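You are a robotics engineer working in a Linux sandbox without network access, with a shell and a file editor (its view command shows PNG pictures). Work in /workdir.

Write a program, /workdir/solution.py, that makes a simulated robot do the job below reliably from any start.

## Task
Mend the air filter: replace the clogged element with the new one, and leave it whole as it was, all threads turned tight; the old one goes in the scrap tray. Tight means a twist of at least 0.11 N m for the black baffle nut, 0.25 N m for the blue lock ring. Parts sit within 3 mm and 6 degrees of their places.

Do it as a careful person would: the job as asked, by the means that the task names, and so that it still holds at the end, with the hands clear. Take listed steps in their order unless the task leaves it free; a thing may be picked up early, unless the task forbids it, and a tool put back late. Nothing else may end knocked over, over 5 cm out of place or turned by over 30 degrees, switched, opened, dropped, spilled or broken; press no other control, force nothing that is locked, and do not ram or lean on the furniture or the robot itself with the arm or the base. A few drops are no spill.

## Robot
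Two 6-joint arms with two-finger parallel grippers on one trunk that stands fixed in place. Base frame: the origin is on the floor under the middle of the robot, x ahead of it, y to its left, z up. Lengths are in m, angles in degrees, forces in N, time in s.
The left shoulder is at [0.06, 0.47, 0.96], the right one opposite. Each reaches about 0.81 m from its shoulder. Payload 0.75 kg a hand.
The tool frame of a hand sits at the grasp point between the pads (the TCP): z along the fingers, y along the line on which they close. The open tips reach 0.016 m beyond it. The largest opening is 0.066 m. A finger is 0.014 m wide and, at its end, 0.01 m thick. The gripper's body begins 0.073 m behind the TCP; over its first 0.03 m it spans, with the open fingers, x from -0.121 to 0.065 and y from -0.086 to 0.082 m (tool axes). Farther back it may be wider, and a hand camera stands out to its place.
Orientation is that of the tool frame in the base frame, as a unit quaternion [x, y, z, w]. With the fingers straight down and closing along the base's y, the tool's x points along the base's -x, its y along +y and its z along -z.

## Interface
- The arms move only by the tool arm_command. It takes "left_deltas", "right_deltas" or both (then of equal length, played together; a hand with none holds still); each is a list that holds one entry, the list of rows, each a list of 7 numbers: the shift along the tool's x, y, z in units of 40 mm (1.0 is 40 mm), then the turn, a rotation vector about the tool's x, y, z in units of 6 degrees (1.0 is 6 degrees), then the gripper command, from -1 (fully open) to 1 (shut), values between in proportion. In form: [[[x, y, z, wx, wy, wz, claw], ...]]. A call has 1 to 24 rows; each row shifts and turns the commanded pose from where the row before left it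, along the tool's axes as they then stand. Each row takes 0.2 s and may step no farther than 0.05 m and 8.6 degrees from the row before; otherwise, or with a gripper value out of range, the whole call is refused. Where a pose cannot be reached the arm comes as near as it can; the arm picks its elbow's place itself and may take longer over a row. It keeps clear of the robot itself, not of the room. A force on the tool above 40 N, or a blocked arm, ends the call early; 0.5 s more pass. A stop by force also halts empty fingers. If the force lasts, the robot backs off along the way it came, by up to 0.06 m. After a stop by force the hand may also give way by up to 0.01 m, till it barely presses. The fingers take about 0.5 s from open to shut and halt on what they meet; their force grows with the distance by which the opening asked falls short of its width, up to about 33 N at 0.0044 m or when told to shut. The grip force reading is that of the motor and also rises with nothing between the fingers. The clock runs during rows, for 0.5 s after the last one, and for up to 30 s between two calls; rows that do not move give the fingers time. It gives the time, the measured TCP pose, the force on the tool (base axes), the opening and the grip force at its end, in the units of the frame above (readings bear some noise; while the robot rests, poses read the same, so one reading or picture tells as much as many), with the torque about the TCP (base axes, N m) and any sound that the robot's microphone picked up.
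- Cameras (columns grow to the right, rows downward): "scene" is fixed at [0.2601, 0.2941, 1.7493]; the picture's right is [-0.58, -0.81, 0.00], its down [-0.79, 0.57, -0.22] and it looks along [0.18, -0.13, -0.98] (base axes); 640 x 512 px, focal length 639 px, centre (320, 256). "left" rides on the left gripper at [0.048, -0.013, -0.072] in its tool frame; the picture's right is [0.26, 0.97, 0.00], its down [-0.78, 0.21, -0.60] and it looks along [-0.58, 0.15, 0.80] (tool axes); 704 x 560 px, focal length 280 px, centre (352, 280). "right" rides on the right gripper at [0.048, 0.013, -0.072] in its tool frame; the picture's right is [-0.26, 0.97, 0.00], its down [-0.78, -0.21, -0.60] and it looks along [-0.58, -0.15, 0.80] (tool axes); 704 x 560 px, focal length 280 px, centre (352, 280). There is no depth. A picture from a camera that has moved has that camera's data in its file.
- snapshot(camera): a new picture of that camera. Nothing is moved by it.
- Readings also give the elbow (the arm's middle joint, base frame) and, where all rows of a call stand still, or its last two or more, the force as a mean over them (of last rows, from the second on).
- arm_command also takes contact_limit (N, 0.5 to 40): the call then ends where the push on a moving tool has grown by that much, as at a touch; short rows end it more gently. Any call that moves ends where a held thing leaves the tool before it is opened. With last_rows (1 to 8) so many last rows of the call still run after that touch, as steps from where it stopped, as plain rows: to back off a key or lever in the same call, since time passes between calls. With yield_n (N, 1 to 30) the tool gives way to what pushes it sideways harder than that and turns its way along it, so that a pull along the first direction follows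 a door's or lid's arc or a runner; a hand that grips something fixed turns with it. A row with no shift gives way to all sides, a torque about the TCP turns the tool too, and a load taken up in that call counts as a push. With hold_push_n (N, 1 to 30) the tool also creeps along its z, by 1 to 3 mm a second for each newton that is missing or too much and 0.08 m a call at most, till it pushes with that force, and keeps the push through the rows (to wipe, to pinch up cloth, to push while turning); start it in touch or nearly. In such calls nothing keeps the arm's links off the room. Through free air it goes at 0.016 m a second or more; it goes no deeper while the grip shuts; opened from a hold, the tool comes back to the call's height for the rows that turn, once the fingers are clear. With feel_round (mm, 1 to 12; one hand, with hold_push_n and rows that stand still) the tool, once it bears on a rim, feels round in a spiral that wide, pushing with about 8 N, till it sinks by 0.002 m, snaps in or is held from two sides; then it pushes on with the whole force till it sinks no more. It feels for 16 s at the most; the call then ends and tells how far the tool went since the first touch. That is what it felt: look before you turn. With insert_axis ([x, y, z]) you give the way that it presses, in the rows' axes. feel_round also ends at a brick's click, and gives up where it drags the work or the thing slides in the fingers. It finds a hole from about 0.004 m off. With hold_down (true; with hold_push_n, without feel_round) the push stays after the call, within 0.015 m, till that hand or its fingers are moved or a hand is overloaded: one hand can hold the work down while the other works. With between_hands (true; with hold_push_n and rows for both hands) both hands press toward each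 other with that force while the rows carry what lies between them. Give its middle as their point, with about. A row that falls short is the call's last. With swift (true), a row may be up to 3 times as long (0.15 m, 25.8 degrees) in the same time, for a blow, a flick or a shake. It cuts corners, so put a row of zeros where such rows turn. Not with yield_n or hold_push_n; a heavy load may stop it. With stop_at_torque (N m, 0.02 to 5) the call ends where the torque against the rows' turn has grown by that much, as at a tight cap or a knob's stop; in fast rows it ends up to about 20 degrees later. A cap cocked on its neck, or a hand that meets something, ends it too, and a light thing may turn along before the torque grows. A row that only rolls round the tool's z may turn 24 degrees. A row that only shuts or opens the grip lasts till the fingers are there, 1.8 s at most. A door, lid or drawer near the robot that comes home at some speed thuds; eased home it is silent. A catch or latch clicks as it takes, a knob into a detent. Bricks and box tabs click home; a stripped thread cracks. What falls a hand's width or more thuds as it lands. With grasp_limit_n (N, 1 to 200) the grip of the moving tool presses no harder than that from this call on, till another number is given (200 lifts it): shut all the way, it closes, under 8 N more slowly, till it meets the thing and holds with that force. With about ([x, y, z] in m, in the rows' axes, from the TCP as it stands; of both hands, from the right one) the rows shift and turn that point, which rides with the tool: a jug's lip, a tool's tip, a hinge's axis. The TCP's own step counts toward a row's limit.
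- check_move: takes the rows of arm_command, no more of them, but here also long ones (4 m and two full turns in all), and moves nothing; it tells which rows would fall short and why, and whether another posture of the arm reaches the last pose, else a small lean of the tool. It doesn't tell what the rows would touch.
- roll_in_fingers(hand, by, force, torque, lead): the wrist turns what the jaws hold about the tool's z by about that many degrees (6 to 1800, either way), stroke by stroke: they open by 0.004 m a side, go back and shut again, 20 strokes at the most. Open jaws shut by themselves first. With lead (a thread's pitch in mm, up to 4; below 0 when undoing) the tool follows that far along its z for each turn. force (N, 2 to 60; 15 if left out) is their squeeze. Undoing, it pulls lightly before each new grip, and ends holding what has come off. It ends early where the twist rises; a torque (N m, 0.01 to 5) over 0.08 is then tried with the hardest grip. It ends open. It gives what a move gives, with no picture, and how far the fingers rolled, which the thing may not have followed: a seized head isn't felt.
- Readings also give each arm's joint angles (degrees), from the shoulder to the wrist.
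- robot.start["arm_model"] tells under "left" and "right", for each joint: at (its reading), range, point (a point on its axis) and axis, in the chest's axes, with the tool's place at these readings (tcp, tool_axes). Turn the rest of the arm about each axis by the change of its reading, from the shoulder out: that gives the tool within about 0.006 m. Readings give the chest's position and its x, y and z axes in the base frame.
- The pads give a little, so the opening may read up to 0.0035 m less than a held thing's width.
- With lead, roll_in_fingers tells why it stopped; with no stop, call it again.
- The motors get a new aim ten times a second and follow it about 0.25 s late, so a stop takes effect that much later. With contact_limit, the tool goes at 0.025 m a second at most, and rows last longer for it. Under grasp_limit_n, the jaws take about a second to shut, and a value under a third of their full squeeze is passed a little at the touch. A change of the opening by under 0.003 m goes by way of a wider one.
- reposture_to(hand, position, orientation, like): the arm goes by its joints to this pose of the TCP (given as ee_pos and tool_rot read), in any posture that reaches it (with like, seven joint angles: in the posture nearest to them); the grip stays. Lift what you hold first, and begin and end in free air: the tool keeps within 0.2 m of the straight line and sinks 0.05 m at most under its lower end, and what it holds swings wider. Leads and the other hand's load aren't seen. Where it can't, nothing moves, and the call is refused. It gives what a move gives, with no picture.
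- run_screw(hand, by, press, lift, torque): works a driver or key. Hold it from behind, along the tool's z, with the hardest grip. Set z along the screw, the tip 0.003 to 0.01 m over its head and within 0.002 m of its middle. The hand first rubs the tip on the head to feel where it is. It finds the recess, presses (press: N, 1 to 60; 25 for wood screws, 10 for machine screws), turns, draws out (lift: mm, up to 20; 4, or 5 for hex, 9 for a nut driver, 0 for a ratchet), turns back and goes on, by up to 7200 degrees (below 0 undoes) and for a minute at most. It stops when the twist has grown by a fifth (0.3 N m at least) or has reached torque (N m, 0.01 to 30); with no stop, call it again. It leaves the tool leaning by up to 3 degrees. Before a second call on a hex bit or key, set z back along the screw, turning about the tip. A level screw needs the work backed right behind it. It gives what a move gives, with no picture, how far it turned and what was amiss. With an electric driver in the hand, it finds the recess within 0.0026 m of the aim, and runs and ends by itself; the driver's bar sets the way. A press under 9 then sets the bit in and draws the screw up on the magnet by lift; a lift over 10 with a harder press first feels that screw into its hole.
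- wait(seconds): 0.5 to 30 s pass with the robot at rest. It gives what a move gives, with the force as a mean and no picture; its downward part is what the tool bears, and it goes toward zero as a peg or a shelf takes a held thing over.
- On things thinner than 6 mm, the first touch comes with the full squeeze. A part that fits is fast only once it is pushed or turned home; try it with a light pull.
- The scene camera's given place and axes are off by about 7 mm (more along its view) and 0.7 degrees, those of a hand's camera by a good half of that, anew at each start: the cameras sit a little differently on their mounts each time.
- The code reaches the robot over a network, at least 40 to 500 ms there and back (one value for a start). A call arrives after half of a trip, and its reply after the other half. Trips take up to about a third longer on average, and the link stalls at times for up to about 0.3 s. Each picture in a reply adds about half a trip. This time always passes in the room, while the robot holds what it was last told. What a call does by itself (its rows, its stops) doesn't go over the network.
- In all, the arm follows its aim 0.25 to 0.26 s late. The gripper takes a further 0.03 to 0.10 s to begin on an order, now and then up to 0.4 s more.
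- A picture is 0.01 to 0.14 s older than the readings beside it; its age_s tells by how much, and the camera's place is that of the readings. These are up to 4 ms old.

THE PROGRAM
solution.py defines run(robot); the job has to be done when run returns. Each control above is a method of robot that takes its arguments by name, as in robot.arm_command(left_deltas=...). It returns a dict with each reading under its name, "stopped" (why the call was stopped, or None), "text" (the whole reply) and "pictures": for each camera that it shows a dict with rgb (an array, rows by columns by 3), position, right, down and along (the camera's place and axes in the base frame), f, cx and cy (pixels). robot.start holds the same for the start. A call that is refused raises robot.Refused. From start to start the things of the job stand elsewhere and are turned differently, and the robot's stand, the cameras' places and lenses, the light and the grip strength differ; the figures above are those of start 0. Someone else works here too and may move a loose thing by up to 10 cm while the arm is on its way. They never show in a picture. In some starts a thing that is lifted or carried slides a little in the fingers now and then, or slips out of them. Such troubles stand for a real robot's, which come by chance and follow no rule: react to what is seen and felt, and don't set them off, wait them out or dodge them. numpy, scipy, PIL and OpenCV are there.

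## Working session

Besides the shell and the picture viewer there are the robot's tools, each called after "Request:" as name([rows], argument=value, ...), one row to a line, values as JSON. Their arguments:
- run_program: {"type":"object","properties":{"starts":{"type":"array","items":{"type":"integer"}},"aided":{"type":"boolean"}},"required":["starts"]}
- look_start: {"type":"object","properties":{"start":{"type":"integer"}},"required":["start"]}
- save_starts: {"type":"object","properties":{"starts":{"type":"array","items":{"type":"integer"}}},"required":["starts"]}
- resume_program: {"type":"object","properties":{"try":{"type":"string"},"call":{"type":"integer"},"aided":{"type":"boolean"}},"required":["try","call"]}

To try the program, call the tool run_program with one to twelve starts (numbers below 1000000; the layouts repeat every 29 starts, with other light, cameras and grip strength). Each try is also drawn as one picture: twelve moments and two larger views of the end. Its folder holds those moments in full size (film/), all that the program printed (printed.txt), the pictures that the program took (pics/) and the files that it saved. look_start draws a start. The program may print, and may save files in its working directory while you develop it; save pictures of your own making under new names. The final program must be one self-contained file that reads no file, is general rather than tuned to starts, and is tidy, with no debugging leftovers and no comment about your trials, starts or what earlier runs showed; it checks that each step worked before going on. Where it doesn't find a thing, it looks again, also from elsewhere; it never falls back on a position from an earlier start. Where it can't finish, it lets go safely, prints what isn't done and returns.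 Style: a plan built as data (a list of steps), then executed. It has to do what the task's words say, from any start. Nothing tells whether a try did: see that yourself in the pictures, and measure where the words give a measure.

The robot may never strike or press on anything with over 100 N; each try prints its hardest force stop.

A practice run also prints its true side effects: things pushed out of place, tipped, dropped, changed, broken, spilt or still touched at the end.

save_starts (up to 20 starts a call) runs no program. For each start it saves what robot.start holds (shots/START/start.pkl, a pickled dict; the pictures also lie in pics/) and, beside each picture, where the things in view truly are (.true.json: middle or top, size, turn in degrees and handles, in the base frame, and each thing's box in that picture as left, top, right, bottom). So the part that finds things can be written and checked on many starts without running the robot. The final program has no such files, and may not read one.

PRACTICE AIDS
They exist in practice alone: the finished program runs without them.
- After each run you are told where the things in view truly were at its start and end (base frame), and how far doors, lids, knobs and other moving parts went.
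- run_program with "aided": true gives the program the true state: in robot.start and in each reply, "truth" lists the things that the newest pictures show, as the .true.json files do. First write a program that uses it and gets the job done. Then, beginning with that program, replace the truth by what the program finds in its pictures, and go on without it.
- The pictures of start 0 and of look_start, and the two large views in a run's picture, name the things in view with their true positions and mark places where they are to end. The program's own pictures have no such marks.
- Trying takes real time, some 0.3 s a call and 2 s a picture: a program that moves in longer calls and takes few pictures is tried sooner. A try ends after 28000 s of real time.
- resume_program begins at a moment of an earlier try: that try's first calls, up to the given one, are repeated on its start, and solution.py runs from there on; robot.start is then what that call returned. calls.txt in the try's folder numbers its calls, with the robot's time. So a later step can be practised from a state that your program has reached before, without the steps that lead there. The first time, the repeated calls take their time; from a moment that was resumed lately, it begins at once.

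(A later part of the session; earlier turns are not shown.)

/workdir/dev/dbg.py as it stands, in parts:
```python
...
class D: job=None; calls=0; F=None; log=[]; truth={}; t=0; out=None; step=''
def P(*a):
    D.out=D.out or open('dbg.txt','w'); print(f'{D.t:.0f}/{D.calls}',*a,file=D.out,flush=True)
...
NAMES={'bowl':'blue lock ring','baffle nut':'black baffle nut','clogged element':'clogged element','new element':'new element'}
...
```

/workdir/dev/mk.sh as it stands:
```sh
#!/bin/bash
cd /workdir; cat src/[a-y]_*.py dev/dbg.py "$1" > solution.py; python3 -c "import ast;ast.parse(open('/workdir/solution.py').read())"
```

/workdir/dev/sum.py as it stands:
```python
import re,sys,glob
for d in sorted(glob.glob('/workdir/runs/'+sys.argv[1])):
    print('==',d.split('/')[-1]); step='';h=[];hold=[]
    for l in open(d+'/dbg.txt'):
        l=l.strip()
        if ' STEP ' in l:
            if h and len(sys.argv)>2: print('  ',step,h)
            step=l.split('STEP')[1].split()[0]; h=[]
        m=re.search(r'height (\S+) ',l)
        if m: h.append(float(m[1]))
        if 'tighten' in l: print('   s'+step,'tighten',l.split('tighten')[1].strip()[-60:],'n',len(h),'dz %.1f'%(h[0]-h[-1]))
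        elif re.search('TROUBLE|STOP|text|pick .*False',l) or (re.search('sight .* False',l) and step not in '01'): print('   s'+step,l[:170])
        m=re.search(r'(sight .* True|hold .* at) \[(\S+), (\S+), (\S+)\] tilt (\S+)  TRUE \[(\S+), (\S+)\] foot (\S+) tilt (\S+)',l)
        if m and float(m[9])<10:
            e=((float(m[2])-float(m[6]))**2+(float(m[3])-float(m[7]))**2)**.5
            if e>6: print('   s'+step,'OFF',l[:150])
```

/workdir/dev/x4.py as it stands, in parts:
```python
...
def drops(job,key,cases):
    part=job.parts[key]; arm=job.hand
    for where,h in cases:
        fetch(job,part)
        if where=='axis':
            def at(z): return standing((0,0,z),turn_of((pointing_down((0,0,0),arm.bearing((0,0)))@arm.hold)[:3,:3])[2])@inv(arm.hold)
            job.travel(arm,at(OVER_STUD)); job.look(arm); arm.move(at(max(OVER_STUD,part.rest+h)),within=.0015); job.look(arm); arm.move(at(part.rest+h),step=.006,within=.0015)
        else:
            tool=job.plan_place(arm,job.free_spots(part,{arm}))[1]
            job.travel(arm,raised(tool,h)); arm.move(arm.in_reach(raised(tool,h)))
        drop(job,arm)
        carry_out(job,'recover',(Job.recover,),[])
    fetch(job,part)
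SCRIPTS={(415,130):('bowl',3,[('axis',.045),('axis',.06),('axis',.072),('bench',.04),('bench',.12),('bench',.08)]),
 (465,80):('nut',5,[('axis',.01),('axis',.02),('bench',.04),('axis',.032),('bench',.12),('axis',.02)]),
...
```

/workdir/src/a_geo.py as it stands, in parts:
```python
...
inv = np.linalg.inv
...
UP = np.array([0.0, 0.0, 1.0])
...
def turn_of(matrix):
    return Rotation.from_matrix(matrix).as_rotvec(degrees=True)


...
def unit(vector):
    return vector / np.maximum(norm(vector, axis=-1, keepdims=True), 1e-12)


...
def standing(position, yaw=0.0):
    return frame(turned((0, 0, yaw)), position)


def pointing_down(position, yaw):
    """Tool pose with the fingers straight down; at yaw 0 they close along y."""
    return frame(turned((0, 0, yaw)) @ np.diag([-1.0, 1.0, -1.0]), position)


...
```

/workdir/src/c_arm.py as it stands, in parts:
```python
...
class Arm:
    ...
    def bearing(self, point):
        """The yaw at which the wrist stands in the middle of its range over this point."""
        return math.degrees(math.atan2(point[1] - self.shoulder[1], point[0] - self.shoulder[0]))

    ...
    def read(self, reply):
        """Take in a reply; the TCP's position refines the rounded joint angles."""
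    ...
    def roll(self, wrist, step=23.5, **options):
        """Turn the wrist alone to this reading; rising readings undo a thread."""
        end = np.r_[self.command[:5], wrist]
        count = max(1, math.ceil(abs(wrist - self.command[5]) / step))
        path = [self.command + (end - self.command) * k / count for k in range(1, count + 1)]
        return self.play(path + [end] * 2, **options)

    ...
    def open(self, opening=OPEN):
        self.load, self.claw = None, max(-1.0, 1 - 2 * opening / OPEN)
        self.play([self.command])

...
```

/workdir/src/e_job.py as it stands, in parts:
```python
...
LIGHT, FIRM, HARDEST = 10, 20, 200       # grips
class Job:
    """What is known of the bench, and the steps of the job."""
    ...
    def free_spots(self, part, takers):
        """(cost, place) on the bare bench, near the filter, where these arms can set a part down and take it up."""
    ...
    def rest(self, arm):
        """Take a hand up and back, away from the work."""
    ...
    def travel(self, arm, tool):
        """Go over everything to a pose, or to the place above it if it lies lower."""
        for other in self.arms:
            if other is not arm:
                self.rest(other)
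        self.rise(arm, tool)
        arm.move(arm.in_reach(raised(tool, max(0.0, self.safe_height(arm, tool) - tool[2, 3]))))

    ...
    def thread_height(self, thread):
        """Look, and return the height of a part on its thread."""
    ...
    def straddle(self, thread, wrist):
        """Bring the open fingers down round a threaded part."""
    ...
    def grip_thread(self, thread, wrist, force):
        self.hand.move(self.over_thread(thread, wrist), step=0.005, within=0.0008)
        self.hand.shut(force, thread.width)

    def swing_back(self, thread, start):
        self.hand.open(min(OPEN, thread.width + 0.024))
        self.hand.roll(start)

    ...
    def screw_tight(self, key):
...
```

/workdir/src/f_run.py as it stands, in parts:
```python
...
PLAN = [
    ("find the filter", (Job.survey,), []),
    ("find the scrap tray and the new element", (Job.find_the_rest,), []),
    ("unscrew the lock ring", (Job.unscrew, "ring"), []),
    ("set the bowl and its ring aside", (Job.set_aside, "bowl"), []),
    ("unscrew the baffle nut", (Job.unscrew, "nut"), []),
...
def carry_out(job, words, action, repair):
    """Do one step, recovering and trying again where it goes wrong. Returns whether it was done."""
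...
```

Request:
run_program(starts=[120,121,122,123,124,125,126,127,129,131,132,133], aided=true)

```text
start 120: the program ran to its end; ended at 800 s after 451 calls; force stops 0; side effects: none; picture: runs/024_start120/film.png
truly, at the start (base frame, m): yellow swirl ring middle [0.415, 0.08, 0.796], turned -90.0 degrees; new element middle [0.466, -0.185, 0.755], turned -86.0 degrees; clear filter bowl middle [0.415, 0.08, 0.831], turned -90.0 degrees; black baffle nut middle [0.415, 0.08, 0.836], turned -90.0 degrees; blue lock ring middle [0.415, 0.08, 0.797], turned -90.0 degrees; clogged element middle [0.415, 0.08, 0.814], turned -90.0 degrees; filter scrap top [0.531, 0.337, 0.744], turned -91.0 degrees; scrap tray middle [0.531, 0.337, 0.754], turned -91.0 degrees
truly, at the end (base frame, m): yellow swirl ring middle [0.415, 0.08, 0.796], turned -90.0 degrees; new element middle [0.415, 0.08, 0.814], turned -86.0 degrees; clear filter bowl middle [0.415, 0.081, 0.831], turned -90.0 degrees; black baffle nut middle [0.415, 0.08, 0.836], turned 26.0 degrees; blue lock ring middle [0.415, 0.08, 0.797], turned 129.0 degrees; clogged element middle [0.533, 0.338, 0.759], turned -45.0 degrees; filter scrap top [0.531, 0.337, 0.744], turned -91.0 degrees; green abrasive flap middle [0.381, -0.494, 0.766], turned 0.0 degrees; blue abrasive flap middle [0.445, -0.494, 0.766], turned 0.0 degrees; blue abrasive flap middle [0.381, -0.54, 0.766], turned 0.0 degrees; red abrasive flap middle [0.445, -0.54, 0.766], turned 0.0 degrees; red abrasive flap middle [0.509, -0.494, 0.766], turned 0.0 degrees; red abrasive flap middle [0.381, -0.586, 0.766], turned 0.0 degrees; cream flap holder middle [0.445, -0.54, 0.747], turned -90.0 degrees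; green abrasive flap middle [0.445, -0.586, 0.766], turned 0.0 degrees; blue abrasive flap middle [0.509, -0.54, 0.766], turned 0.0 degrees
The filter is mended and the clogged element is in the scrap tray.

start 121: the program ran to its end; ended at 710 s after 417 calls; force stops 0; side effects: none; picture: runs/024_start121/film.png
truly, at the start (base frame, m): yellow swirl ring middle [0.415, 0.08, 0.796], turned -90.0 degrees; new element middle [0.309, -0.058, 0.755], turned 124.0 degrees; clear filter bowl middle [0.415, 0.08, 0.831], turned -90.0 degrees; black baffle nut middle [0.415, 0.08, 0.836], turned -90.0 degrees; blue lock ring middle [0.415, 0.08, 0.797], turned -90.0 degrees; clogged element middle [0.415, 0.08, 0.814], turned -90.0 degrees; filter scrap top [0.378, 0.232, 0.744], turned -83.0 degrees; scrap tray middle [0.378, 0.232, 0.754], turned -83.0 degrees
truly, at the end (base frame, m): yellow swirl ring middle [0.415, 0.08, 0.796], turned -90.0 degrees; new element middle [0.415, 0.08, 0.814], turned 123.0 degrees; clear filter bowl middle [0.415, 0.081, 0.831], turned -90.0 degrees; black baffle nut middle [0.415, 0.08, 0.836], turned 24.0 degrees; blue lock ring middle [0.415, 0.08, 0.797], turned 145.0 degrees; clogged element middle [0.38, 0.229, 0.759], turned -74.0 degrees; filter scrap top [0.378, 0.232, 0.744], turned -83.0 degrees; green abrasive flap middle [0.381, -0.494, 0.766], turned 0.0 degrees; blue abrasive flap middle [0.445, -0.494, 0.766], turned 0.0 degrees; blue abrasive flap middle [0.381, -0.54, 0.766], turned 0.0 degrees; red abrasive flap middle [0.445, -0.54, 0.766], turned 0.0 degrees; red abrasive flap middle [0.509, -0.494, 0.766], turned 0.0 degrees; red abrasive flap middle [0.381, -0.586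, 0.766], turned 0.0 degrees; cream flap holder middle [0.445, -0.54, 0.747], turned -90.0 degrees; green abrasive flap middle [0.445, -0.586, 0.766], turned 0.0 degrees; blue abrasive flap middle [0.509, -0.54, 0.766], turned 0.0 degrees
The filter is mended and the clogged element is in the scrap tray.

start 122: the program ran to its end; ended at 916 s after 458 calls; force stops 0; side effects: none; picture: runs/024_start122/film.png
truly, at the start (base frame, m): yellow swirl ring middle [0.415, 0.08, 0.796], turned -90.0 degrees; new element middle [0.332, -0.055, 0.755], turned 161.0 degrees; clear filter bowl middle [0.415, 0.08, 0.831], turned -90.0 degrees; black baffle nut middle [0.415, 0.08, 0.836], turned -90.0 degrees; blue lock ring middle [0.415, 0.08, 0.797], turned -90.0 degrees; clogged element middle [0.415, 0.08, 0.814], turned -90.0 degrees; filter scrap top [0.466, 0.288, 0.744], turned -84.0 degrees; scrap tray middle [0.466, 0.288, 0.754], turned -84.0 degrees
truly, at the end (base frame, m): yellow swirl ring middle [0.414, 0.08, 0.796], turned -88.0 degrees; new element middle [0.415, 0.08, 0.814], turned 163.0 degrees; clear filter bowl middle [0.416, 0.08, 0.831], turned -90.0 degrees; black baffle nut middle [0.415, 0.08, 0.836], turned -15.0 degrees; blue lock ring middle [0.415, 0.08, 0.797], turned 130.0 degrees; clogged element middle [0.466, 0.284, 0.759], turned -75.0 degrees; filter scrap top [0.466, 0.288, 0.744], turned -84.0 degrees; green abrasive flap middle [0.381, -0.494, 0.766], turned 0.0 degrees; blue abrasive flap middle [0.445, -0.494, 0.766], turned 0.0 degrees; blue abrasive flap middle [0.381, -0.54, 0.766], turned 0.0 degrees; red abrasive flap middle [0.445, -0.54, 0.766], turned 0.0 degrees; red abrasive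 flap middle [0.509, -0.494, 0.766], turned 0.0 degrees; red abrasive flap middle [0.381, -0.586, 0.766], turned 0.0 degrees; cream flap holder middle [0.445, -0.54, 0.747], turned -90.0 degrees; scrap tray middle [0.466, 0.288, 0.754], turned -84.0 degrees; green abrasive flap middle [0.445, -0.586, 0.766], turned 0.0 degrees
Trying to put the new element on the filter: the left hand cannot reach [-0.08 -0.13  0.03].
The filter is mended and the clogged element is in the scrap tray.

start 123: the program ran to its end; ended at 818 s after 480 calls; force stops 0; side effects: none; picture: runs/024_start123/film.png
truly, at the start (base frame, m): yellow swirl ring middle [0.365, 0.13, 0.796], turned -90.0 degrees; new element middle [0.416, -0.126, 0.755], turned 41.0 degrees; clear filter bowl middle [0.365, 0.13, 0.831], turned -90.0 degrees; black baffle nut middle [0.365, 0.13, 0.836], turned -90.0 degrees; blue lock ring middle [0.365, 0.13, 0.797], turned -90.0 degrees; clogged element middle [0.365, 0.13, 0.814], turned -90.0 degrees; filter scrap top [0.379, 0.403, 0.744], turned -88.0 degrees; scrap tray middle [0.379, 0.403, 0.754], turned -88.0 degrees; leaflet middle [0.71, 0.033, 0.873], turned -107.0 degrees
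truly, at the end (base frame, m): yellow swirl ring middle [0.365, 0.13, 0.796], turned -90.0 degrees; new element middle [0.365, 0.13, 0.814], turned 38.0 degrees; clear filter bowl middle [0.365, 0.13, 0.831], turned -89.0 degrees; black baffle nut middle [0.365, 0.13, 0.836], turned 20.0 degrees; blue lock ring middle [0.365, 0.13, 0.797], turned 93.0 degrees; clogged element middle [0.383, 0.402, 0.759], turned -59.0 degrees; filter scrap top [0.38, 0.403, 0.744], turned -88.0 degrees; green abrasive flap middle [0.331, -0.444, 0.766], turned 0.0 degrees; blue abrasive flap middle [0.395, -0.444, 0.766], turned 0.0 degrees; blue abrasive flap middle [0.331, -0.49, 0.766], turned 0.0 degrees; red abrasive flap middle [0.395, -0.49, 0.766], turned 0.0 degrees; scrap tray middle [0.38, 0.403, 0.754], turned -88.0 degrees; red abrasive flap middle [0.459, -0.444, 0.766], turned 0.0 degrees; red abrasive flap middle [0.331, -0.536, 0.766], turned 0.0 degrees; green abrasive flap middle [0.395, -0.536, 0.766], turned 0.0 degrees; blue abrasive flap middle [0.459, -0.49, 0.766], turned 0.0 degrees
The filter is mended and the clogged element is in the scrap tray.

start 124: the program ran to its end; ended at 982 s after 469 calls; force stops 0; side effects: none; picture: runs/024_start124/film.png
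truly, at the start (base frame, m): yellow swirl ring middle [0.415, 0.08, 0.796], turned -90.0 degrees; new element middle [0.354, -0.076, 0.755], turned -37.0 degrees; clear filter bowl middle [0.415, 0.08, 0.831], turned -90.0 degrees; black baffle nut middle [0.415, 0.08, 0.836], turned -90.0 degrees; blue lock ring middle [0.415, 0.08, 0.797], turned -90.0 degrees; clogged element middle [0.415, 0.08, 0.814], turned -90.0 degrees; filter scrap top [0.331, 0.371, 0.744], turned -89.0 degrees; leaflet middle [0.631, 0.037, 0.873], turned -72.0 degrees; scrap tray middle [0.331, 0.371, 0.754], turned -89.0 degrees
truly, at the end (base frame, m): yellow swirl ring middle [0.415, 0.08, 0.796], turned -91.0 degrees; new element middle [0.415, 0.08, 0.814], turned -56.0 degrees; clear filter bowl middle [0.415, 0.08, 0.831], turned -90.0 degrees; black baffle nut middle [0.415, 0.08, 0.836], turned -34.0 degrees; blue lock ring middle [0.415, 0.08, 0.797], turned 143.0 degrees; clogged element middle [0.334, 0.369, 0.759], turned -29.0 degrees; filter scrap top [0.331, 0.371, 0.744], turned -89.0 degrees; green abrasive flap middle [0.381, -0.494, 0.766], turned 0.0 degrees; scrap tray middle [0.331, 0.371, 0.754], turned -89.0 degrees; blue abrasive flap middle [0.445, -0.494, 0.766], turned 0.0 degrees; blue abrasive flap middle [0.381, -0.54, 0.766], turned 0.0 degrees; red abrasive flap middle [0.445, -0.54, 0.766], turned 0.0 degrees; red abrasive flap middle [0.509, -0.494, 0.766], turned 0.0 degrees; red abrasive flap middle [0.381, -0.586, 0.766], turned 0.0 degrees; cream flap holder middle [0.445, -0.54, 0.747], turned -90.0 degrees; green abrasive flap middle [0.445, -0.586, 0.766], turned 0.0 degrees
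The filter is mended and the clogged element is in the scrap tray.

start 125: the program ran to its end; ended at 786 s after 448 calls; force stops 0; side effects: none; picture: runs/024_start125/film.png
truly, at the start (base frame, m): yellow swirl ring middle [0.415, 0.13, 0.796], turned -90.0 degrees; new element middle [0.4, -0.127, 0.755], turned -93.0 degrees; clear filter bowl middle [0.415, 0.13, 0.831], turned -90.0 degrees; black baffle nut middle [0.415, 0.13, 0.836], turned -90.0 degrees; blue lock ring middle [0.415, 0.13, 0.797], turned -90.0 degrees; clogged element middle [0.415, 0.13, 0.814], turned -90.0 degrees; filter scrap top [0.344, 0.374, 0.744], turned -78.0 degrees; scrap tray middle [0.344, 0.374, 0.754], turned -78.0 degrees; leaflet middle [0.682, 0.245, 0.873], turned -111.0 degrees
truly, at the end (base frame, m): yellow swirl ring middle [0.415, 0.13, 0.796], turned -89.0 degrees; new element middle [0.415, 0.13, 0.814], turned -92.0 degrees; clear filter bowl middle [0.415, 0.13, 0.831], turned -91.0 degrees; black baffle nut middle [0.415, 0.13, 0.836], turned 73.0 degrees; blue lock ring middle [0.415, 0.13, 0.797], turned 137.0 degrees; clogged element middle [0.346, 0.372, 0.759], turned -60.0 degrees; filter scrap top [0.344, 0.374, 0.744], turned -78.0 degrees; green abrasive flap middle [0.381, -0.444, 0.766], turned 0.0 degrees; blue abrasive flap middle [0.381, -0.49, 0.766], turned 0.0 degrees; blue abrasive flap middle [0.445, -0.444, 0.766], turned 0.0 degrees; scrap tray middle [0.344, 0.374, 0.754], turned -78.0 degrees; red abrasive flap middle [0.445, -0.49, 0.766], turned 0.0 degrees; red abrasive flap middle [0.381, -0.536, 0.766], turned 0.0 degrees; green abrasive flap middle [0.445, -0.536, 0.766], turned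 0.0 degrees; cream flap holder middle [0.445, -0.49, 0.747], turned -90.0 degrees; red abrasive flap middle [0.509, -0.444, 0.766], turned 0.0 degrees
The filter is mended and the clogged element is in the scrap tray.

start 126: the program ran to its end; ended at 909 s after 450 calls; force stops 0; side effects: none; picture: runs/024_start126/film.png
truly, at the start (base frame, m): yellow swirl ring middle [0.315, 0.08, 0.796], turned -90.0 degrees; new element middle [0.377, 0.182, 0.755], turned -170.0 degrees; clear filter bowl middle [0.315, 0.08, 0.831], turned -90.0 degrees; black baffle nut middle [0.315, 0.08, 0.836], turned -90.0 degrees; blue lock ring middle [0.315, 0.08, 0.797], turned -90.0 degrees; clogged element middle [0.315, 0.08, 0.814], turned -90.0 degrees; filter scrap top [0.397, 0.345, 0.744], turned -78.0 degrees; scrap tray middle [0.397, 0.345, 0.754], turned -78.0 degrees; leaflet middle [0.657, 0.055, 0.873], turned -84.0 degrees
truly, at the end (base frame, m): yellow swirl ring middle [0.315, 0.08, 0.796], turned -90.0 degrees; new element middle [0.315, 0.079, 0.814], turned 178.0 degrees; clear filter bowl middle [0.315, 0.08, 0.831], turned -88.0 degrees; black baffle nut middle [0.315, 0.08, 0.836], turned 89.0 degrees; blue lock ring middle [0.315, 0.08, 0.797], turned 155.0 degrees; clogged element middle [0.399, 0.341, 0.759], turned -44.0 degrees; filter scrap top [0.397, 0.345, 0.744], turned -78.0 degrees; blue abrasive flap middle [0.345, -0.494, 0.766], turned 0.0 degrees; red abrasive flap middle [0.409, -0.494, 0.766], turned 0.0 degrees; green abrasive flap middle [0.281, -0.494, 0.766], turned 0.0 degrees; scrap tray middle [0.397, 0.345, 0.754], turned -78.0 degrees; red abrasive flap middle [0.345, -0.54, 0.766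], turned 0.0 degrees; blue abrasive flap middle [0.409, -0.54, 0.766], turned 0.0 degrees; blue abrasive flap middle [0.281, -0.54, 0.766], turned 0.0 degrees; cream flap holder middle [0.345, -0.54, 0.747], turned -90.0 degrees; green abrasive flap middle [0.345, -0.586, 0.766], turned 0.0 degrees
The filter is mended and the clogged element is in the scrap tray.

start 127: the program ran to its end; ended at 944 s after 454 calls; force stops 0; side effects: none; picture: runs/024_start127/film.png
truly, at the start (base frame, m): yellow swirl ring middle [0.415, 0.18, 0.796], turned -90.0 degrees; new element middle [0.403, -0.086, 0.755], turned -47.0 degrees; clear filter bowl middle [0.415, 0.18, 0.831], turned -90.0 degrees; black baffle nut middle [0.415, 0.18, 0.836], turned -90.0 degrees; blue lock ring middle [0.415, 0.18, 0.797], turned -90.0 degrees; clogged element middle [0.415, 0.18, 0.814], turned -90.0 degrees; filter scrap top [0.48, 0.361, 0.744], turned -90.0 degrees; scrap tray middle [0.48, 0.361, 0.754], turned -90.0 degrees; leaflet middle [0.744, 0.094, 0.873], turned -107.0 degrees
truly, at the end (base frame, m): yellow swirl ring middle [0.415, 0.18, 0.796], turned -90.0 degrees; new element middle [0.415, 0.18, 0.814], turned -48.0 degrees; clear filter bowl middle [0.415, 0.18, 0.831], turned -90.0 degrees; black baffle nut middle [0.415, 0.18, 0.836], turned 56.0 degrees; blue lock ring middle [0.415, 0.18, 0.797], turned 79.0 degrees; clogged element middle [0.482, 0.359, 0.759], turned -60.0 degrees; filter scrap top [0.481, 0.361, 0.744], turned -90.0 degrees; green abrasive flap middle [0.381, -0.394, 0.766], turned 0.0 degrees; blue abrasive flap middle [0.381, -0.44, 0.766], turned 0.0 degrees; red abrasive flap middle [0.381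, -0.486, 0.766], turned 0.0 degrees; blue abrasive flap middle [0.445, -0.394, 0.766], turned 0.0 degrees; red abrasive flap middle [0.445, -0.44, 0.766], turned 0.0 degrees; green abrasive flap middle [0.445, -0.486, 0.766], turned 0.0 degrees; cream flap holder middle [0.445, -0.44, 0.747], turned -90.0 degrees; red abrasive flap middle [0.509, -0.394, 0.766], turned 0.0 degrees; blue abrasive flap middle [0.509, -0.44, 0.766], turned 0.0 degrees
The filter is mended and the clogged element is in the scrap tray.

start 129: the program ran to its end; ended at 801 s after 467 calls; force stops 0; side effects: none; picture: runs/024_start129/film.png
truly, at the start (base frame, m): yellow swirl ring middle [0.365, 0.08, 0.796], turned -90.0 degrees; new element middle [0.292, -0.081, 0.755], turned -171.0 degrees; clear filter bowl middle [0.365, 0.08, 0.831], turned -90.0 degrees; black baffle nut middle [0.365, 0.08, 0.836], turned -90.0 degrees; blue lock ring middle [0.365, 0.08, 0.797], turned -90.0 degrees; clogged element middle [0.365, 0.08, 0.814], turned -90.0 degrees; filter scrap top [0.38, 0.316, 0.744], turned -121.0 degrees; scrap tray middle [0.38, 0.316, 0.754], turned -121.0 degrees
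truly, at the end (base frame, m): yellow swirl ring middle [0.365, 0.08, 0.796], turned -90.0 degrees; new element middle [0.365, 0.08, 0.814], turned -171.0 degrees; clear filter bowl middle [0.365, 0.08, 0.831], turned -144.0 degrees; black baffle nut middle [0.365, 0.08, 0.836], turned 81.0 degrees; blue lock ring middle [0.365, 0.08, 0.797], turned 43.0 degrees; clogged element middle [0.381, 0.314, 0.759], turned -75.0 degrees; filter scrap top [0.38, 0.316, 0.744], turned -121.0 degrees; green abrasive flap middle [0.331, -0.494, 0.766], turned 0.0 degrees; blue abrasive flap middle [0.395, -0.494, 0.766], turned 0.0 degrees; red abrasive flap middle [0.459, -0.494, 0.766], turned 0.0 degrees; blue abrasive flap middle [0.331, -0.54, 0.766], turned 0.0 degrees; red abrasive flap middle [0.395, -0.54, 0.766], turned 0.0 degrees; scrap tray middle [0.38, 0.316, 0.754], turned -121.0 degrees; blue abrasive flap middle [0.459, -0.54, 0.766], turned 0.0 degrees; cream flap holder middle [0.395, -0.54, 0.747], turned -90.0 degrees; red abrasive flap middle [0.331, -0.586, 0.766], turned 0.0 degrees
Trying to put the bowl and its ring back: the bowl slipped out of the fingers.
The filter is mended and the clogged element is in the scrap tray.

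start 131: the program ran to its end; ended at 982 s after 453 calls; force stops 0; side effects: none; picture: runs/024_start131/film.png
truly, at the start (base frame, m): yellow swirl ring middle [0.415, 0.08, 0.796], turned -90.0 degrees; new element middle [0.453, 0.252, 0.755], turned 78.0 degrees; clear filter bowl middle [0.415, 0.08, 0.831], turned -90.0 degrees; black baffle nut middle [0.415, 0.08, 0.836], turned -90.0 degrees; blue lock ring middle [0.415, 0.08, 0.797], turned -90.0 degrees; clogged element middle [0.415, 0.08, 0.814], turned -90.0 degrees; filter scrap top [0.345, 0.321, 0.744], turned -118.0 degrees; scrap tray middle [0.345, 0.321, 0.754], turned -118.0 degrees; leaflet middle [0.647, 0.088, 0.873], turned -82.0 degrees
truly, at the end (base frame, m): yellow swirl ring middle [0.415, 0.08, 0.796], turned -89.0 degrees; new element middle [0.416, 0.08, 0.814], turned 105.0 degrees; clear filter bowl middle [0.416, 0.08, 0.831], turned -92.0 degrees; black baffle nut middle [0.415, 0.08, 0.836], turned -24.0 degrees; blue lock ring middle [0.415, 0.08, 0.797], turned 96.0 degrees; clogged element middle [0.347, 0.321, 0.759], turned -75.0 degrees; filter scrap top [0.346, 0.32, 0.744], turned -118.0 degrees; green abrasive flap middle [0.381, -0.494, 0.766], turned 0.0 degrees; blue abrasive flap middle [0.445, -0.494, 0.766], turned 0.0 degrees; blue abrasive flap middle [0.381, -0.54, 0.766], turned 0.0 degrees; scrap tray middle [0.346, 0.32, 0.754], turned -118.0 degrees; red abrasive flap middle [0.445, -0.54, 0.766], turned 0.0 degrees; red abrasive flap middle [0.381, -0.586, 0.766], turned 0.0 degrees; red abrasive flap middle [0.509, -0.494, 0.766], turned 0.0 degrees; cream flap holder middle [0.445, -0.54, 0.747], turned -90.0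 degrees; green abrasive flap middle [0.445, -0.586, 0.766], turned 0.0 degrees
The filter is mended and the clogged element is in the scrap tray.

start 132: the program ran to its end; ended at 724 s after 427 calls; force stops 0; side effects: none; picture: runs/024_start132/film.png
truly, at the start (base frame, m): yellow swirl ring middle [0.415, 0.13, 0.796], turned -90.0 degrees; new element middle [0.294, -0.058, 0.755], turned -55.0 degrees; clear filter bowl middle [0.415, 0.13, 0.831], turned -90.0 degrees; black baffle nut middle [0.415, 0.13, 0.836], turned -90.0 degrees; blue lock ring middle [0.415, 0.13, 0.797], turned -90.0 degrees; clogged element middle [0.415, 0.13, 0.814], turned -90.0 degrees; filter scrap top [0.334, 0.284, 0.744], turned -69.0 degrees; scrap tray middle [0.334, 0.284, 0.754], turned -69.0 degrees; leaflet middle [0.678, 0.029, 0.873], turned -94.0 degrees
truly, at the end (base frame, m): yellow swirl ring middle [0.415, 0.13, 0.796], turned -90.0 degrees; new element middle [0.415, 0.13, 0.814], turned -43.0 degrees; clear filter bowl middle [0.415, 0.129, 0.831], turned -91.0 degrees; black baffle nut middle [0.415, 0.13, 0.836], turned 99.0 degrees; blue lock ring middle [0.415, 0.13, 0.797], turned 94.0 degrees; clogged element middle [0.336, 0.284, 0.759], turned -59.0 degrees; filter scrap top [0.334, 0.284, 0.744], turned -69.0 degrees; green abrasive flap middle [0.381, -0.444, 0.766], turned 0.0 degrees; blue abrasive flap middle [0.381, -0.49, 0.766], turned 0.0 degrees; blue abrasive flap middle [0.445, -0.444, 0.766], turned 0.0 degrees; red abrasive flap middle [0.381, -0.536, 0.766], turned 0.0 degrees; red abrasive flap middle [0.445, -0.49, 0.766], turned 0.0 degrees; green abrasive flap middle [0.445, -0.536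, 0.766], turned 0.0 degrees; cream flap holder middle [0.445, -0.49, 0.747], turned -90.0 degrees; red abrasive flap middle [0.509, -0.444, 0.766], turned 0.0 degrees; blue abrasive flap middle [0.509, -0.49, 0.766], turned 0.0 degrees
The filter is mended and the clogged element is in the scrap tray.

start 133: the program ran to its end; ended at 1046 s after 533 calls; force stops 0; side effects: none; picture: runs/024_start133/film.png
truly, at the start (base frame, m): new element middle [0.485, -0.096, 0.755], turned -11.0 degrees; clear filter bowl middle [0.465, 0.08, 0.831], turned -90.0 degrees; black baffle nut middle [0.465, 0.08, 0.836], turned -90.0 degrees; blue lock ring middle [0.465, 0.08, 0.797], turned -90.0 degrees; clogged element middle [0.465, 0.08, 0.814], turned -90.0 degrees; filter scrap top [0.516, 0.344, 0.744], turned -72.0 degrees; scrap tray middle [0.516, 0.344, 0.754], turned -72.0 degrees
truly, at the end (base frame, m): yellow swirl ring middle [0.465, 0.08, 0.796], turned -90.0 degrees; new element middle [0.465, 0.08, 0.814], turned 4.0 degrees; clear filter bowl middle [0.465, 0.08, 0.831], turned -91.0 degrees; black baffle nut middle [0.465, 0.08, 0.836], turned -9.0 degrees; blue lock ring middle [0.465, 0.08, 0.797], turned 72.0 degrees; clogged element middle [0.521, 0.341, 0.759], turned -45.0 degrees; filter scrap top [0.516, 0.344, 0.744], turned -72.0 degrees; green abrasive flap middle [0.431, -0.494, 0.766], turned 0.0 degrees; blue abrasive flap middle [0.431, -0.54, 0.766], turned 0.0 degrees; blue abrasive flap middle [0.495, -0.494, 0.766], turned 0.0 degrees; red abrasive flap middle [0.495, -0.54, 0.766], turned 0.0 degrees; red abrasive flap middle [0.431, -0.586, 0.766], turned 0.0 degrees; scrap tray middle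 [0.516, 0.344, 0.754], turned -72.0 degrees; cream flap holder middle [0.495, -0.54, 0.747], turned -90.0 degrees; red abrasive flap middle [0.559, -0.494, 0.766], turned 0.0 degrees; green abrasive flap middle [0.495, -0.586, 0.766], turned 0.0 degrees
The filter is mended and the clogged element is in the scrap tray.
```

```bash
cd /workdir; python3 dev/sum.py '024*' | cut -c1-190
```

```text
== 024_start120
   s9 tighten True [0.16, 0.25] n 9 dz 6.3
   s11 tighten True [0.37, 0.33, 0.46, 0.62] n 5 dz 4.6
== 024_start121
   s9 tighten True [0.16, 0.17, 0.25] n 9 dz 6.4
   s11 tighten True [0.2, 0.25, 0.33, 0.45, 0.5] n 5 dz 4.6
== 024_start122
   s7 434/211 TROUBLE in move the left hand cannot reach [-0.08 -0.13  0.03]
   s9 tighten True [0.14, 0.16, 0.18, 0.21, 0.26] n 9 dz 6.2
   s11 tighten True [0.37, 0.46, 0.53] n 5 dz 4.2
== 024_start123
   s7 OFF 378/218   #50 sight new element True [53.9, -250.4, 1.4] tilt 0.3  TRUE [51.0, -256.0] foot 0 tilt 0 yaw 41.0
   s7 OFF 384/222   #51 sight new element True [54.3, -249.7, 1.0] tilt 0.3  TRUE [51.0, -256.0] foot 0 tilt 0 yaw 41.0
   s7 OFF 388/225   #52 hold [-1.1, -0.3, 29.7] -0.3 s 0.97 at [54.4, -250.1, 29.2] tilt 0.4  TRUE [51.0, -256.0] foot 30 tilt 0 yaw 41.0
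   s9 tighten True [0.15, 0.14, 0.19, 0.23, 0.26] n 10 dz 6.5
   s11 tighten True [0.44, 0.25, 0.3, 0.53] n 5 dz 5.0
== 024_start124
   s9 tighten 19, 0.18, 0.17, 0.19, 0.13, 0.1, 0.0, 0.05, 0.2, 0.22, 0.26] n 10 dz 6.3
   s11 tighten True [0.06, 0.08, 0.15, 0.19, 0.3, 0.31, 0.43, 0.52] n 5 dz 4.8
== 024_start125
   s7 363/207   #51 sight new element False [-16.6, -257.0, 0.8] tilt 0.4  TRUE [48.0, -295.0] foot 0 tilt 0 yaw -93.0
   s7 370/210  pick new element right False [-15.6, -256.6, 29.9] yaw 45 lean 0
   s9 tighten True [0.15, 0.25] n 9 dz 6.3
   s11 tighten True [0.3, 0.35, 0.51] n 5 dz 4.6
== 024_start126
   s9 tighten True [0.19, 0.19, 0.21, 0.24] n 9 dz 6.4
   s11 tighten True [0.36, 0.43, 0.42, 0.26, 0.27, 0.4, 0.6] n 5 dz 5.0
== 024_start127
   s7 OFF 444/213   #51 sight new element True [-10.6, -259.4, 1.9] tilt 0.3  TRUE [-12.0, -266.0] foot 0 tilt 0 yaw -47.0
   s7 OFF 452/218   #52 sight new element True [-10.1, -258.9, 1.6] tilt 0.2  TRUE [-12.0, -266.0] foot 0 tilt 0 yaw -47.0
   s7 OFF 458/221   #53 hold [-1.8, -0.3, 30.1] -0.3 s 0.96 at [-10.1, -259.6, 29.6] tilt 0.5  TRUE [-12.0, -267.0] foot 30 tilt 0 yaw -47.0
   s8 555/272  pick baffle nut left False [-75.5, 129.7, 23.9] yaw -30 lean 0
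   s9 tighten True [0.04, 0.04, -0.01, 0.14, 0.16, 0.2, 0.18, 0.23, 0.31] n 10 dz 6.2
   s11 tighten True [0.31, 0.43, 0.54] n 5 dz 4.5
== 024_start129
   s9 tighten True [0.24] n 9 dz 6.6
   s10 667/384   STOP l [127.1, 38.7, 164.8] lean 0.2 q6 -7.7 lag [-0.0, 1.9, -1.2, -0.0, 0.5, 0.1] op 0.0 14.3 Tz 0.03 stopped in row 9 (left hand): the held thing left the too
   s10 667/384 TROUBLE in move the bowl slipped out of the fingers
   s11 tighten True [0.34, 0.44, 0.6] n 5 dz 4.6
== 024_start131
   s9 tighten True [0.16, 0.11, 0.13, 0.08, 0.19, 0.19, 0.19, 0.24] n 9 dz 6.2
   s11 tighten True [0.09, 0.13, 0.24, 0.27, 0.38, 0.47, 0.5] n 5 dz 4.4
== 024_start132
   s9 tighten True [0.04, 0.02, 0.24] n 9 dz 6.5
   s11 tighten True [0.16, 0.14, 0.27, 0.31, 0.44, 0.43, 0.65] n 5 dz 5.1
== 024_start133
   s7 467/229  pick new element right False [18.7, -172.9, 31.5] yaw 45 lean 0
   s9 tighten True [0.18, 0.2, 0.27] n 9 dz 6.2
   s11 tighten True [0.09, 0.18, 0.27, 0.3, 0.38, 0.5] n 5 dz 4.5
```

```bash
cd /workdir && python3 - <<'EOF'
s=open('dev/x4.py').read()
s=s[:s.index('SCRIPTS=')]
s=s.replace("""        else:
            tool=job.plan_place""","""        elif where=='side':
            spot=unit(job.free_spots(part,{arm})[0][1])*h
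            tool=standing(spot+.127*UP,turn_of((pointing_down((0,0,0),arm.bearing((0,0)))@arm.hold)[:3,:3])[2])@inv(arm.hold)
            job.travel(arm,tool)
        else:
            tool=job.plan_place""")
open('dev/xd.py','w').write(s)
open('dev/x5.py','w').write(s+'''
def breakaway(job,key):
    t=job.threads[key]; arm=job.hand; name=NAMES[t.part.name]
    job.straddle(t,-60); job.thread_height(t); job.grip_thread(t,-60,HARDEST); out=[]
    for k in range(22):
        arm.roll(arm.command[5]+1.5); job.robot.snapshot(camera='left'); out.append((arm.reply['left_ft_torque'][2],int(D.truth[name]['yaw'])))
    P('BREAKAWAY',key,' '.join(f'{a}/{b}' for a,b in out)); job.swing_back(t,0); job.screw_tight(key)
def short(job):
    arm=job.hand; job.rest(arm); rb=job.robot
    def go(rows): 
        r=rb.arm_command(left_deltas=[[[x,0,0,0,0,0,-1] for x in rows]]); P('SHORT',r['left_ee_pos'],r['stopped'],[l for l in r['text'].split('\\n') if 'reach' in l])
    go([0]); go([-1]*9); go([0]); go([1]*9)
ORDER={(415,130):[.015,.05,.03,.07],(465,80):[.03,.07,.01,.05],(465,130):[.05,.02,.08,.04],(415,80):[.07,.04,.02,.06],(315,80):[.022,.06,.035,.045],(365,130):[.04,.012,.06,.025]}
def exp(job):
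    order=ORDER.get(tuple(int(round(v*200))*5 for v in D.F))
    if not order:
        for k,step in enumerate(PLAN0[2:-1],2):
            assert carry_out(job,*step)
            if k in (9,11): breakaway(job,step[1][1])
        short(job); return
    for step in PLAN0[2:3]: assert carry_out(job,*step)
    try: drops(job,'bowl',[('side',r) for r in order])
    except Quit: P('QUIT')
_hunt=Job.hunt
def hunt(job,*a):
    D.hunts=getattr(D,'hunts',0)+1
    if D.hunts>6: raise Quit
    return _hunt(job,*a)
Job.hunt=hunt
Job.exp=exp; PLAN0=PLAN[:]
PLAN[2:]=[('exp',(exp,),[])]
Job.let_go=lambda job:None
ATTEMPTS=2
''')
EOF
dev/mk.sh dev/x5.py
```

```text
(no output)
```

Request:
run_program(starts=[127,129,14,2,3,1,12,123], aided=true)

```text
start 127: the program ran to its end; ended at 1199 s after 626 calls; force stops 0; side effects: none; picture: runs/025_start127/film.png
truly, at the start (base frame, m): yellow swirl ring middle [0.415, 0.18, 0.796], turned -90.0 degrees; new element middle [0.403, -0.086, 0.755], turned -47.0 degrees; clear filter bowl middle [0.415, 0.18, 0.831], turned -90.0 degrees; black baffle nut middle [0.415, 0.18, 0.836], turned -90.0 degrees; blue lock ring middle [0.415, 0.18, 0.797], turned -90.0 degrees; clogged element middle [0.415, 0.18, 0.814], turned -90.0 degrees; filter scrap top [0.48, 0.361, 0.744], turned -90.0 degrees; scrap tray middle [0.48, 0.361, 0.754], turned -90.0 degrees; leaflet middle [0.744, 0.094, 0.873], turned -107.0 degrees
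truly, at the end (base frame, m): yellow swirl ring middle [0.415, 0.18, 0.796], turned -90.0 degrees; new element middle [0.415, 0.18, 0.814], turned -48.0 degrees; clear filter bowl middle [0.415, 0.18, 0.831], turned -98.0 degrees; black baffle nut middle [0.415, 0.18, 0.836], turned 27.0 degrees; blue lock ring middle [0.415, 0.18, 0.797], turned 81.0 degrees; clogged element middle [0.483, 0.359, 0.759], turned -59.0 degrees; filter scrap top [0.481, 0.361, 0.744], turned -90.0 degrees; green abrasive flap middle [0.381, -0.394, 0.766], turned 0.0 degrees; blue abrasive flap middle [0.381, -0.44, 0.766], turned 0.0 degrees; red abrasive flap middle [0.381, -0.486, 0.766], turned 0.0 degrees; blue abrasive flap middle [0.445, -0.394, 0.766], turned 0.0 degrees; red abrasive flap middle [0.445, -0.44, 0.766], turned 0.0 degrees; green abrasive flap middle [0.445, -0.486, 0.766], turned 0.0 degrees; cream flap holder middle [0.445, -0.44, 0.747], turned -90.0 degrees; red abrasive flap middle [0.509, -0.394, 0.766], turned 0.0 degrees; blue abrasive flap middle [0.509, -0.44, 0.766], turned 0.0 degrees
The filter is mended and the clogged element is in the scrap tray.

start 129: the program ran to its end; ended at 988 s after 631 calls; force stops 0; side effects: none; picture: runs/025_start129/film.png
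truly, at the start (base frame, m): yellow swirl ring middle [0.365, 0.08, 0.796], turned -90.0 degrees; new element middle [0.292, -0.081, 0.755], turned -171.0 degrees; clear filter bowl middle [0.365, 0.08, 0.831], turned -90.0 degrees; black baffle nut middle [0.365, 0.08, 0.836], turned -90.0 degrees; blue lock ring middle [0.365, 0.08, 0.797], turned -90.0 degrees; clogged element middle [0.365, 0.08, 0.814], turned -90.0 degrees; filter scrap top [0.38, 0.316, 0.744], turned -121.0 degrees; scrap tray middle [0.38, 0.316, 0.754], turned -121.0 degrees
truly, at the end (base frame, m): yellow swirl ring middle [0.365, 0.08, 0.796], turned -89.0 degrees; new element middle [0.365, 0.08, 0.814], turned -165.0 degrees; clear filter bowl middle [0.364, 0.08, 0.831], turned -90.0 degrees; black baffle nut middle [0.365, 0.08, 0.836], turned 38.0 degrees; blue lock ring middle [0.365, 0.08, 0.797], turned 146.0 degrees; clogged element middle [0.382, 0.313, 0.759], turned -75.0 degrees; filter scrap top [0.38, 0.316, 0.744], turned -121.0 degrees; green abrasive flap middle [0.331, -0.494, 0.766], turned 0.0 degrees; blue abrasive flap middle [0.395, -0.494, 0.766], turned 0.0 degrees; red abrasive flap middle [0.459, -0.494, 0.766], turned 0.0 degrees; blue abrasive flap middle [0.331, -0.54, 0.766], turned 0.0 degrees; red abrasive flap middle [0.395, -0.54, 0.766], turned 0.0 degrees; blue abrasive flap middle [0.459, -0.54, 0.766], turned 0.0 degrees; cream flap holder middle [0.395, -0.54, 0.747], turned -90.0 degrees; red abrasive flap middle [0.331, -0.586, 0.766], turned 0.0 degrees; green abrasive flap middle [0.395, -0.586, 0.766], turned 0.0 degrees
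The filter is mended and the clogged element is in the scrap tray.

start 14: the program ran to its end; ended at 786 s after 333 calls; force stops 0; side effects: none; picture: runs/025_start14/film.png
truly, at the start (base frame, m): yellow swirl ring middle [0.415, 0.13, 0.796], turned -90.0 degrees; new element middle [0.375, 0.04, 0.755], turned 125.0 degrees; clear filter bowl middle [0.415, 0.13, 0.831], turned -90.0 degrees; black baffle nut middle [0.415, 0.13, 0.836], turned -90.0 degrees; blue lock ring middle [0.415, 0.13, 0.797], turned -90.0 degrees; clogged element middle [0.415, 0.13, 0.814], turned -90.0 degrees; filter scrap top [0.497, 0.355, 0.744], turned -97.0 degrees; scrap tray middle [0.497, 0.355, 0.754], turned -97.0 degrees
truly, at the end (base frame, m): yellow swirl ring middle [0.415, 0.13, 0.796], turned -90.0 degrees; new element middle [0.375, 0.04, 0.755], turned 125.0 degrees; clear filter bowl middle [0.548, 0.18, 0.768], turned -55.0 degrees; black baffle nut middle [0.415, 0.13, 0.836], turned -90.0 degrees; blue lock ring middle [0.559, 0.179, 0.751], turned -94.0 degrees; clogged element middle [0.415, 0.13, 0.814], turned -90.0 degrees; filter scrap top [0.497, 0.355, 0.744], turned -97.0 degrees; scrap tray middle [0.497, 0.355, 0.754], turned -97.0 degrees; blue abrasive flap middle [0.445, -0.444, 0.766], turned 0.0 degrees; cream flap holder middle [0.445, -0.49, 0.747], turned -90.0 degrees; leaflet middle [0.731, 0.139, 0.873], turned -109.0 degrees
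Trying to recover: the bowl is nowhere to be seen.
Trying to recover: the bowl is nowhere to be seen.
Trying to fetch: the bowl is nowhere to be seen.
Trying to fetch: the bowl is nowhere to be seen.
The filter is mended and the clogged element is in the scrap tray.

start 2: the program ran to its end; ended at 784 s after 321 calls; force stops 0; side effects: none; picture: runs/025_start2/film.png
truly, at the start (base frame, m): yellow swirl ring middle [0.465, 0.08, 0.796], turned -90.0 degrees; new element middle [0.349, 0.185, 0.755], turned -29.0 degrees; clear filter bowl middle [0.465, 0.08, 0.831], turned -90.0 degrees; black baffle nut middle [0.465, 0.08, 0.836], turned -90.0 degrees; blue lock ring middle [0.465, 0.08, 0.797], turned -90.0 degrees; clogged element middle [0.465, 0.08, 0.814], turned -90.0 degrees; filter scrap top [0.407, 0.304, 0.744], turned -105.0 degrees; scrap tray middle [0.407, 0.304, 0.754], turned -105.0 degrees
truly, at the end (base frame, m): yellow swirl ring middle [0.465, 0.08, 0.796], turned -90.0 degrees; new element middle [0.349, 0.185, 0.755], turned -29.0 degrees; clear filter bowl middle [0.695, 0.293, 0.762], turned -18.0 degrees; black baffle nut middle [0.465, 0.08, 0.836], turned -90.0 degrees; blue lock ring middle [0.705, 0.321, 0.77], turned -64.0 degrees; clogged element middle [0.465, 0.08, 0.814], turned -90.0 degrees; filter scrap top [0.407, 0.304, 0.744], turned -105.0 degrees; scrap tray middle [0.407, 0.304, 0.754], turned -105.0 degrees; green abrasive flap middle [0.431, -0.494, 0.766], turned 0.0 degrees; blue abrasive flap middle [0.495, -0.494, 0.766], turned 0.0 degrees; cream flap holder middle [0.495, -0.54, 0.747], turned -90.0 degrees
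Trying to recover: the bowl is nowhere to be seen.
Trying to recover: the bowl is nowhere to be seen.
Trying to fetch: the bowl is nowhere to be seen.
Trying to fetch: the bowl is nowhere to be seen.
The filter is mended and the clogged element is in the scrap tray.

start 3: the program ran to its end; ended at 316 s after 144 calls; force stops 0; side effects: none; picture: runs/025_start3/film.png
truly, at the start (base frame, m): yellow swirl ring middle [0.465, 0.13, 0.796], turned -90.0 degrees; new element middle [0.353, -0.074, 0.755], turned -121.0 degrees; clear filter bowl middle [0.465, 0.13, 0.831], turned -90.0 degrees; black baffle nut middle [0.465, 0.13, 0.836], turned -90.0 degrees; blue lock ring middle [0.465, 0.13, 0.797], turned -90.0 degrees; clogged element middle [0.465, 0.13, 0.814], turned -90.0 degrees; filter scrap top [0.371, 0.384, 0.744], turned -84.0 degrees; scrap tray middle [0.371, 0.384, 0.754], turned -84.0 degrees
truly, at the end (base frame, m): yellow swirl ring middle [0.465, 0.13, 0.796], turned -90.0 degrees; new element middle [0.353, -0.074, 0.755], turned -121.0 degrees; clear filter bowl middle [0.547, 0.218, 0.766], turned -1.0 degrees; black baffle nut middle [0.465, 0.13, 0.836], turned -90.0 degrees; blue lock ring middle [0.548, 0.221, 0.766], turned -32.0 degrees; clogged element middle [0.465, 0.13, 0.814], turned -90.0 degrees; leaflet middle [0.792, 0.104, 0.873], turned -74.0 degrees; green abrasive flap middle [0.431, -0.444, 0.766], turned 0.0 degrees; blue abrasive flap middle [0.431, -0.49, 0.766], turned 0.0 degrees; blue abrasive flap middle [0.495, -0.444, 0.766], turned 0.0 degrees; red abrasive flap middle [0.431, -0.536, 0.766], turned 0.0 degrees; red abrasive flap middle [0.495, -0.49, 0.766], turned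 0.0 degrees; green abrasive flap middle [0.495, -0.536, 0.766], turned 0.0 degrees; cream flap holder middle [0.495, -0.49, 0.747], turned -90.0 degrees; red abrasive flap middle [0.559, -0.444, 0.766], turned 0.0 degrees; blue abrasive flap middle [0.559, -0.49, 0.766], turned 0.0 degrees
The filter is mended and the clogged element is in the scrap tray.

start 1: the program ran to its end; ended at 862 s after 318 calls; force stops 0; side effects: none; picture: runs/025_start1/film.png
truly, at the start (base frame, m): yellow swirl ring middle [0.415, 0.08, 0.796], turned -90.0 degrees; new element middle [0.521, -0.148, 0.755], turned -175.0 degrees; clear filter bowl middle [0.415, 0.08, 0.831], turned -90.0 degrees; black baffle nut middle [0.415, 0.08, 0.836], turned -90.0 degrees; blue lock ring middle [0.415, 0.08, 0.797], turned -90.0 degrees; clogged element middle [0.415, 0.08, 0.814], turned -90.0 degrees; filter scrap top [0.378, 0.295, 0.744], turned -73.0 degrees; scrap tray middle [0.378, 0.295, 0.754], turned -73.0 degrees; leaflet middle [0.659, 0.03, 0.873], turned -89.0 degrees
truly, at the end (base frame, m): yellow swirl ring middle [0.415, 0.08, 0.796], turned -90.0 degrees; clear filter bowl middle [0.29, 0.069, 0.765], turned -135.0 degrees; black baffle nut middle [0.415, 0.08, 0.836], turned -90.0 degrees; blue lock ring middle [0.291, 0.069, 0.767], turned 169.0 degrees; clogged element middle [0.415, 0.08, 0.814], turned -90.0 degrees; filter scrap top [0.378, 0.295, 0.744], turned -73.0 degrees; scrap tray middle [0.378, 0.295, 0.754], turned -73.0 degrees; green abrasive flap middle [0.381, -0.494, 0.766], turned 0.0 degrees; blue abrasive flap middle [0.445, -0.494, 0.766], turned 0.0 degrees; blue abrasive flap middle [0.381, -0.54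, 0.766], turned 0.0 degrees; red abrasive flap middle [0.445, -0.54, 0.766], turned 0.0 degrees; red abrasive flap middle [0.509, -0.494, 0.766], turned 0.0 degrees; red abrasive flap middle [0.381, -0.586, 0.766], turned 0.0 degrees; cream flap holder middle [0.445, -0.54, 0.747], turned -90.0 degrees; green abrasive flap middle [0.445, -0.586, 0.766], turned 0.0 degrees; blue abrasive flap middle [0.509, -0.54, 0.766], turned 0.0 degrees
Trying to recover: the bowl is nowhere to be seen.
Trying to recover: the bowl is nowhere to be seen.
Trying to fetch: the bowl is nowhere to be seen.
Trying to fetch: the bowl is nowhere to be seen.
The filter is mended and the clogged element is in the scrap tray.

start 12: the program ran to its end; ended at 319 s after 180 calls; force stops 0; side effects: none; picture: runs/025_start12/film.png
truly, at the start (base frame, m): yellow swirl ring middle [0.315, 0.08, 0.796], turned -90.0 degrees; new element middle [0.407, 0.06, 0.755], turned 43.0 degrees; clear filter bowl middle [0.315, 0.08, 0.831], turned -90.0 degrees; black baffle nut middle [0.315, 0.08, 0.836], turned -90.0 degrees; blue lock ring middle [0.315, 0.08, 0.797], turned -90.0 degrees; clogged element middle [0.315, 0.08, 0.814], turned -90.0 degrees; filter scrap top [0.376, 0.272, 0.744], turned -70.0 degrees; leaflet middle [0.642, -0.049, 0.873], turned -108.0 degrees; scrap tray middle [0.376, 0.272, 0.754], turned -70.0 degrees
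truly, at the end (base frame, m): yellow swirl ring middle [0.315, 0.08, 0.796], turned -90.0 degrees; new element middle [0.407, 0.06, 0.755], turned 43.0 degrees; clear filter bowl middle [0.486, 0.1, 0.762], turned -103.0 degrees; black baffle nut middle [0.315, 0.08, 0.836], turned -90.0 degrees; blue lock ring middle [0.461, 0.106, 0.769], turned -133.0 degrees; clogged element middle [0.315, 0.08, 0.814], turned -90.0 degrees; filter scrap top [0.376, 0.272, 0.744], turned -70.0 degrees; scrap tray middle [0.376, 0.272, 0.754], turned -70.0 degrees; leaflet middle [0.642, -0.049, 0.873], turned -108.0 degrees; blue abrasive flap middle [0.345, -0.494, 0.766], turned 0.0 degrees; red abrasive flap middle [0.409, -0.494, 0.766], turned 0.0 degrees; green abrasive flap middle [0.281, -0.494, 0.766], turned 0.0 degrees; red abrasive flap middle [0.345, -0.54, 0.766], turned 0.0 degrees; blue abrasive flap middle [0.409, -0.54, 0.766], turned 0.0 degrees; blue abrasive flap middle [0.281, -0.54, 0.766], turned 0.0 degrees; cream flap holder middle [0.345, -0.54, 0.747], turned -90.0 degrees
The filter is mended and the clogged element is in the scrap tray.

start 123: the program ran to its end; ended at 380 s after 216 calls; force stops 0; side effects: none; picture: runs/025_start123/film.png
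truly, at the start (base frame, m): yellow swirl ring middle [0.365, 0.13, 0.796], turned -90.0 degrees; new element middle [0.416, -0.126, 0.755], turned 41.0 degrees; clear filter bowl middle [0.365, 0.13, 0.831], turned -90.0 degrees; black baffle nut middle [0.365, 0.13, 0.836], turned -90.0 degrees; blue lock ring middle [0.365, 0.13, 0.797], turned -90.0 degrees; clogged element middle [0.365, 0.13, 0.814], turned -90.0 degrees; filter scrap top [0.379, 0.403, 0.744], turned -88.0 degrees; scrap tray middle [0.379, 0.403, 0.754], turned -88.0 degrees; leaflet middle [0.71, 0.033, 0.873], turned -107.0 degrees
truly, at the end (base frame, m): yellow swirl ring middle [0.365, 0.13, 0.796], turned -90.0 degrees; new element middle [0.416, -0.126, 0.755], turned 41.0 degrees; clear filter bowl middle [0.545, 0.159, 0.76], turned 114.0 degrees; black baffle nut middle [0.365, 0.13, 0.836], turned -90.0 degrees; blue lock ring middle [0.515, 0.153, 0.768], turned 99.0 degrees; clogged element middle [0.365, 0.13, 0.814], turned -90.0 degrees; filter scrap top [0.379, 0.403, 0.744], turned -88.0 degrees; leaflet middle [0.71, 0.033, 0.873], turned -107.0 degrees; green abrasive flap middle [0.331, -0.444, 0.766], turned 0.0 degrees; blue abrasive flap middle [0.395, -0.444, 0.766], turned 0.0 degrees; blue abrasive flap middle [0.331, -0.49, 0.766], turned 0.0 degrees; red abrasive flap middle [0.395, -0.49, 0.766], turned 0.0 degrees; red abrasive flap middle [0.459, -0.444, 0.766], turned 0.0 degrees; red abrasive flap middle [0.331, -0.536, 0.766], turned 0.0 degrees; green abrasive flap middle [0.395, -0.536, 0.766], turned 0.0 degrees; blue abrasive flap middle [0.459, -0.49, 0.766], turned 0.0 degrees
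The filter is mended and the clogged element is in the scrap tray.
```

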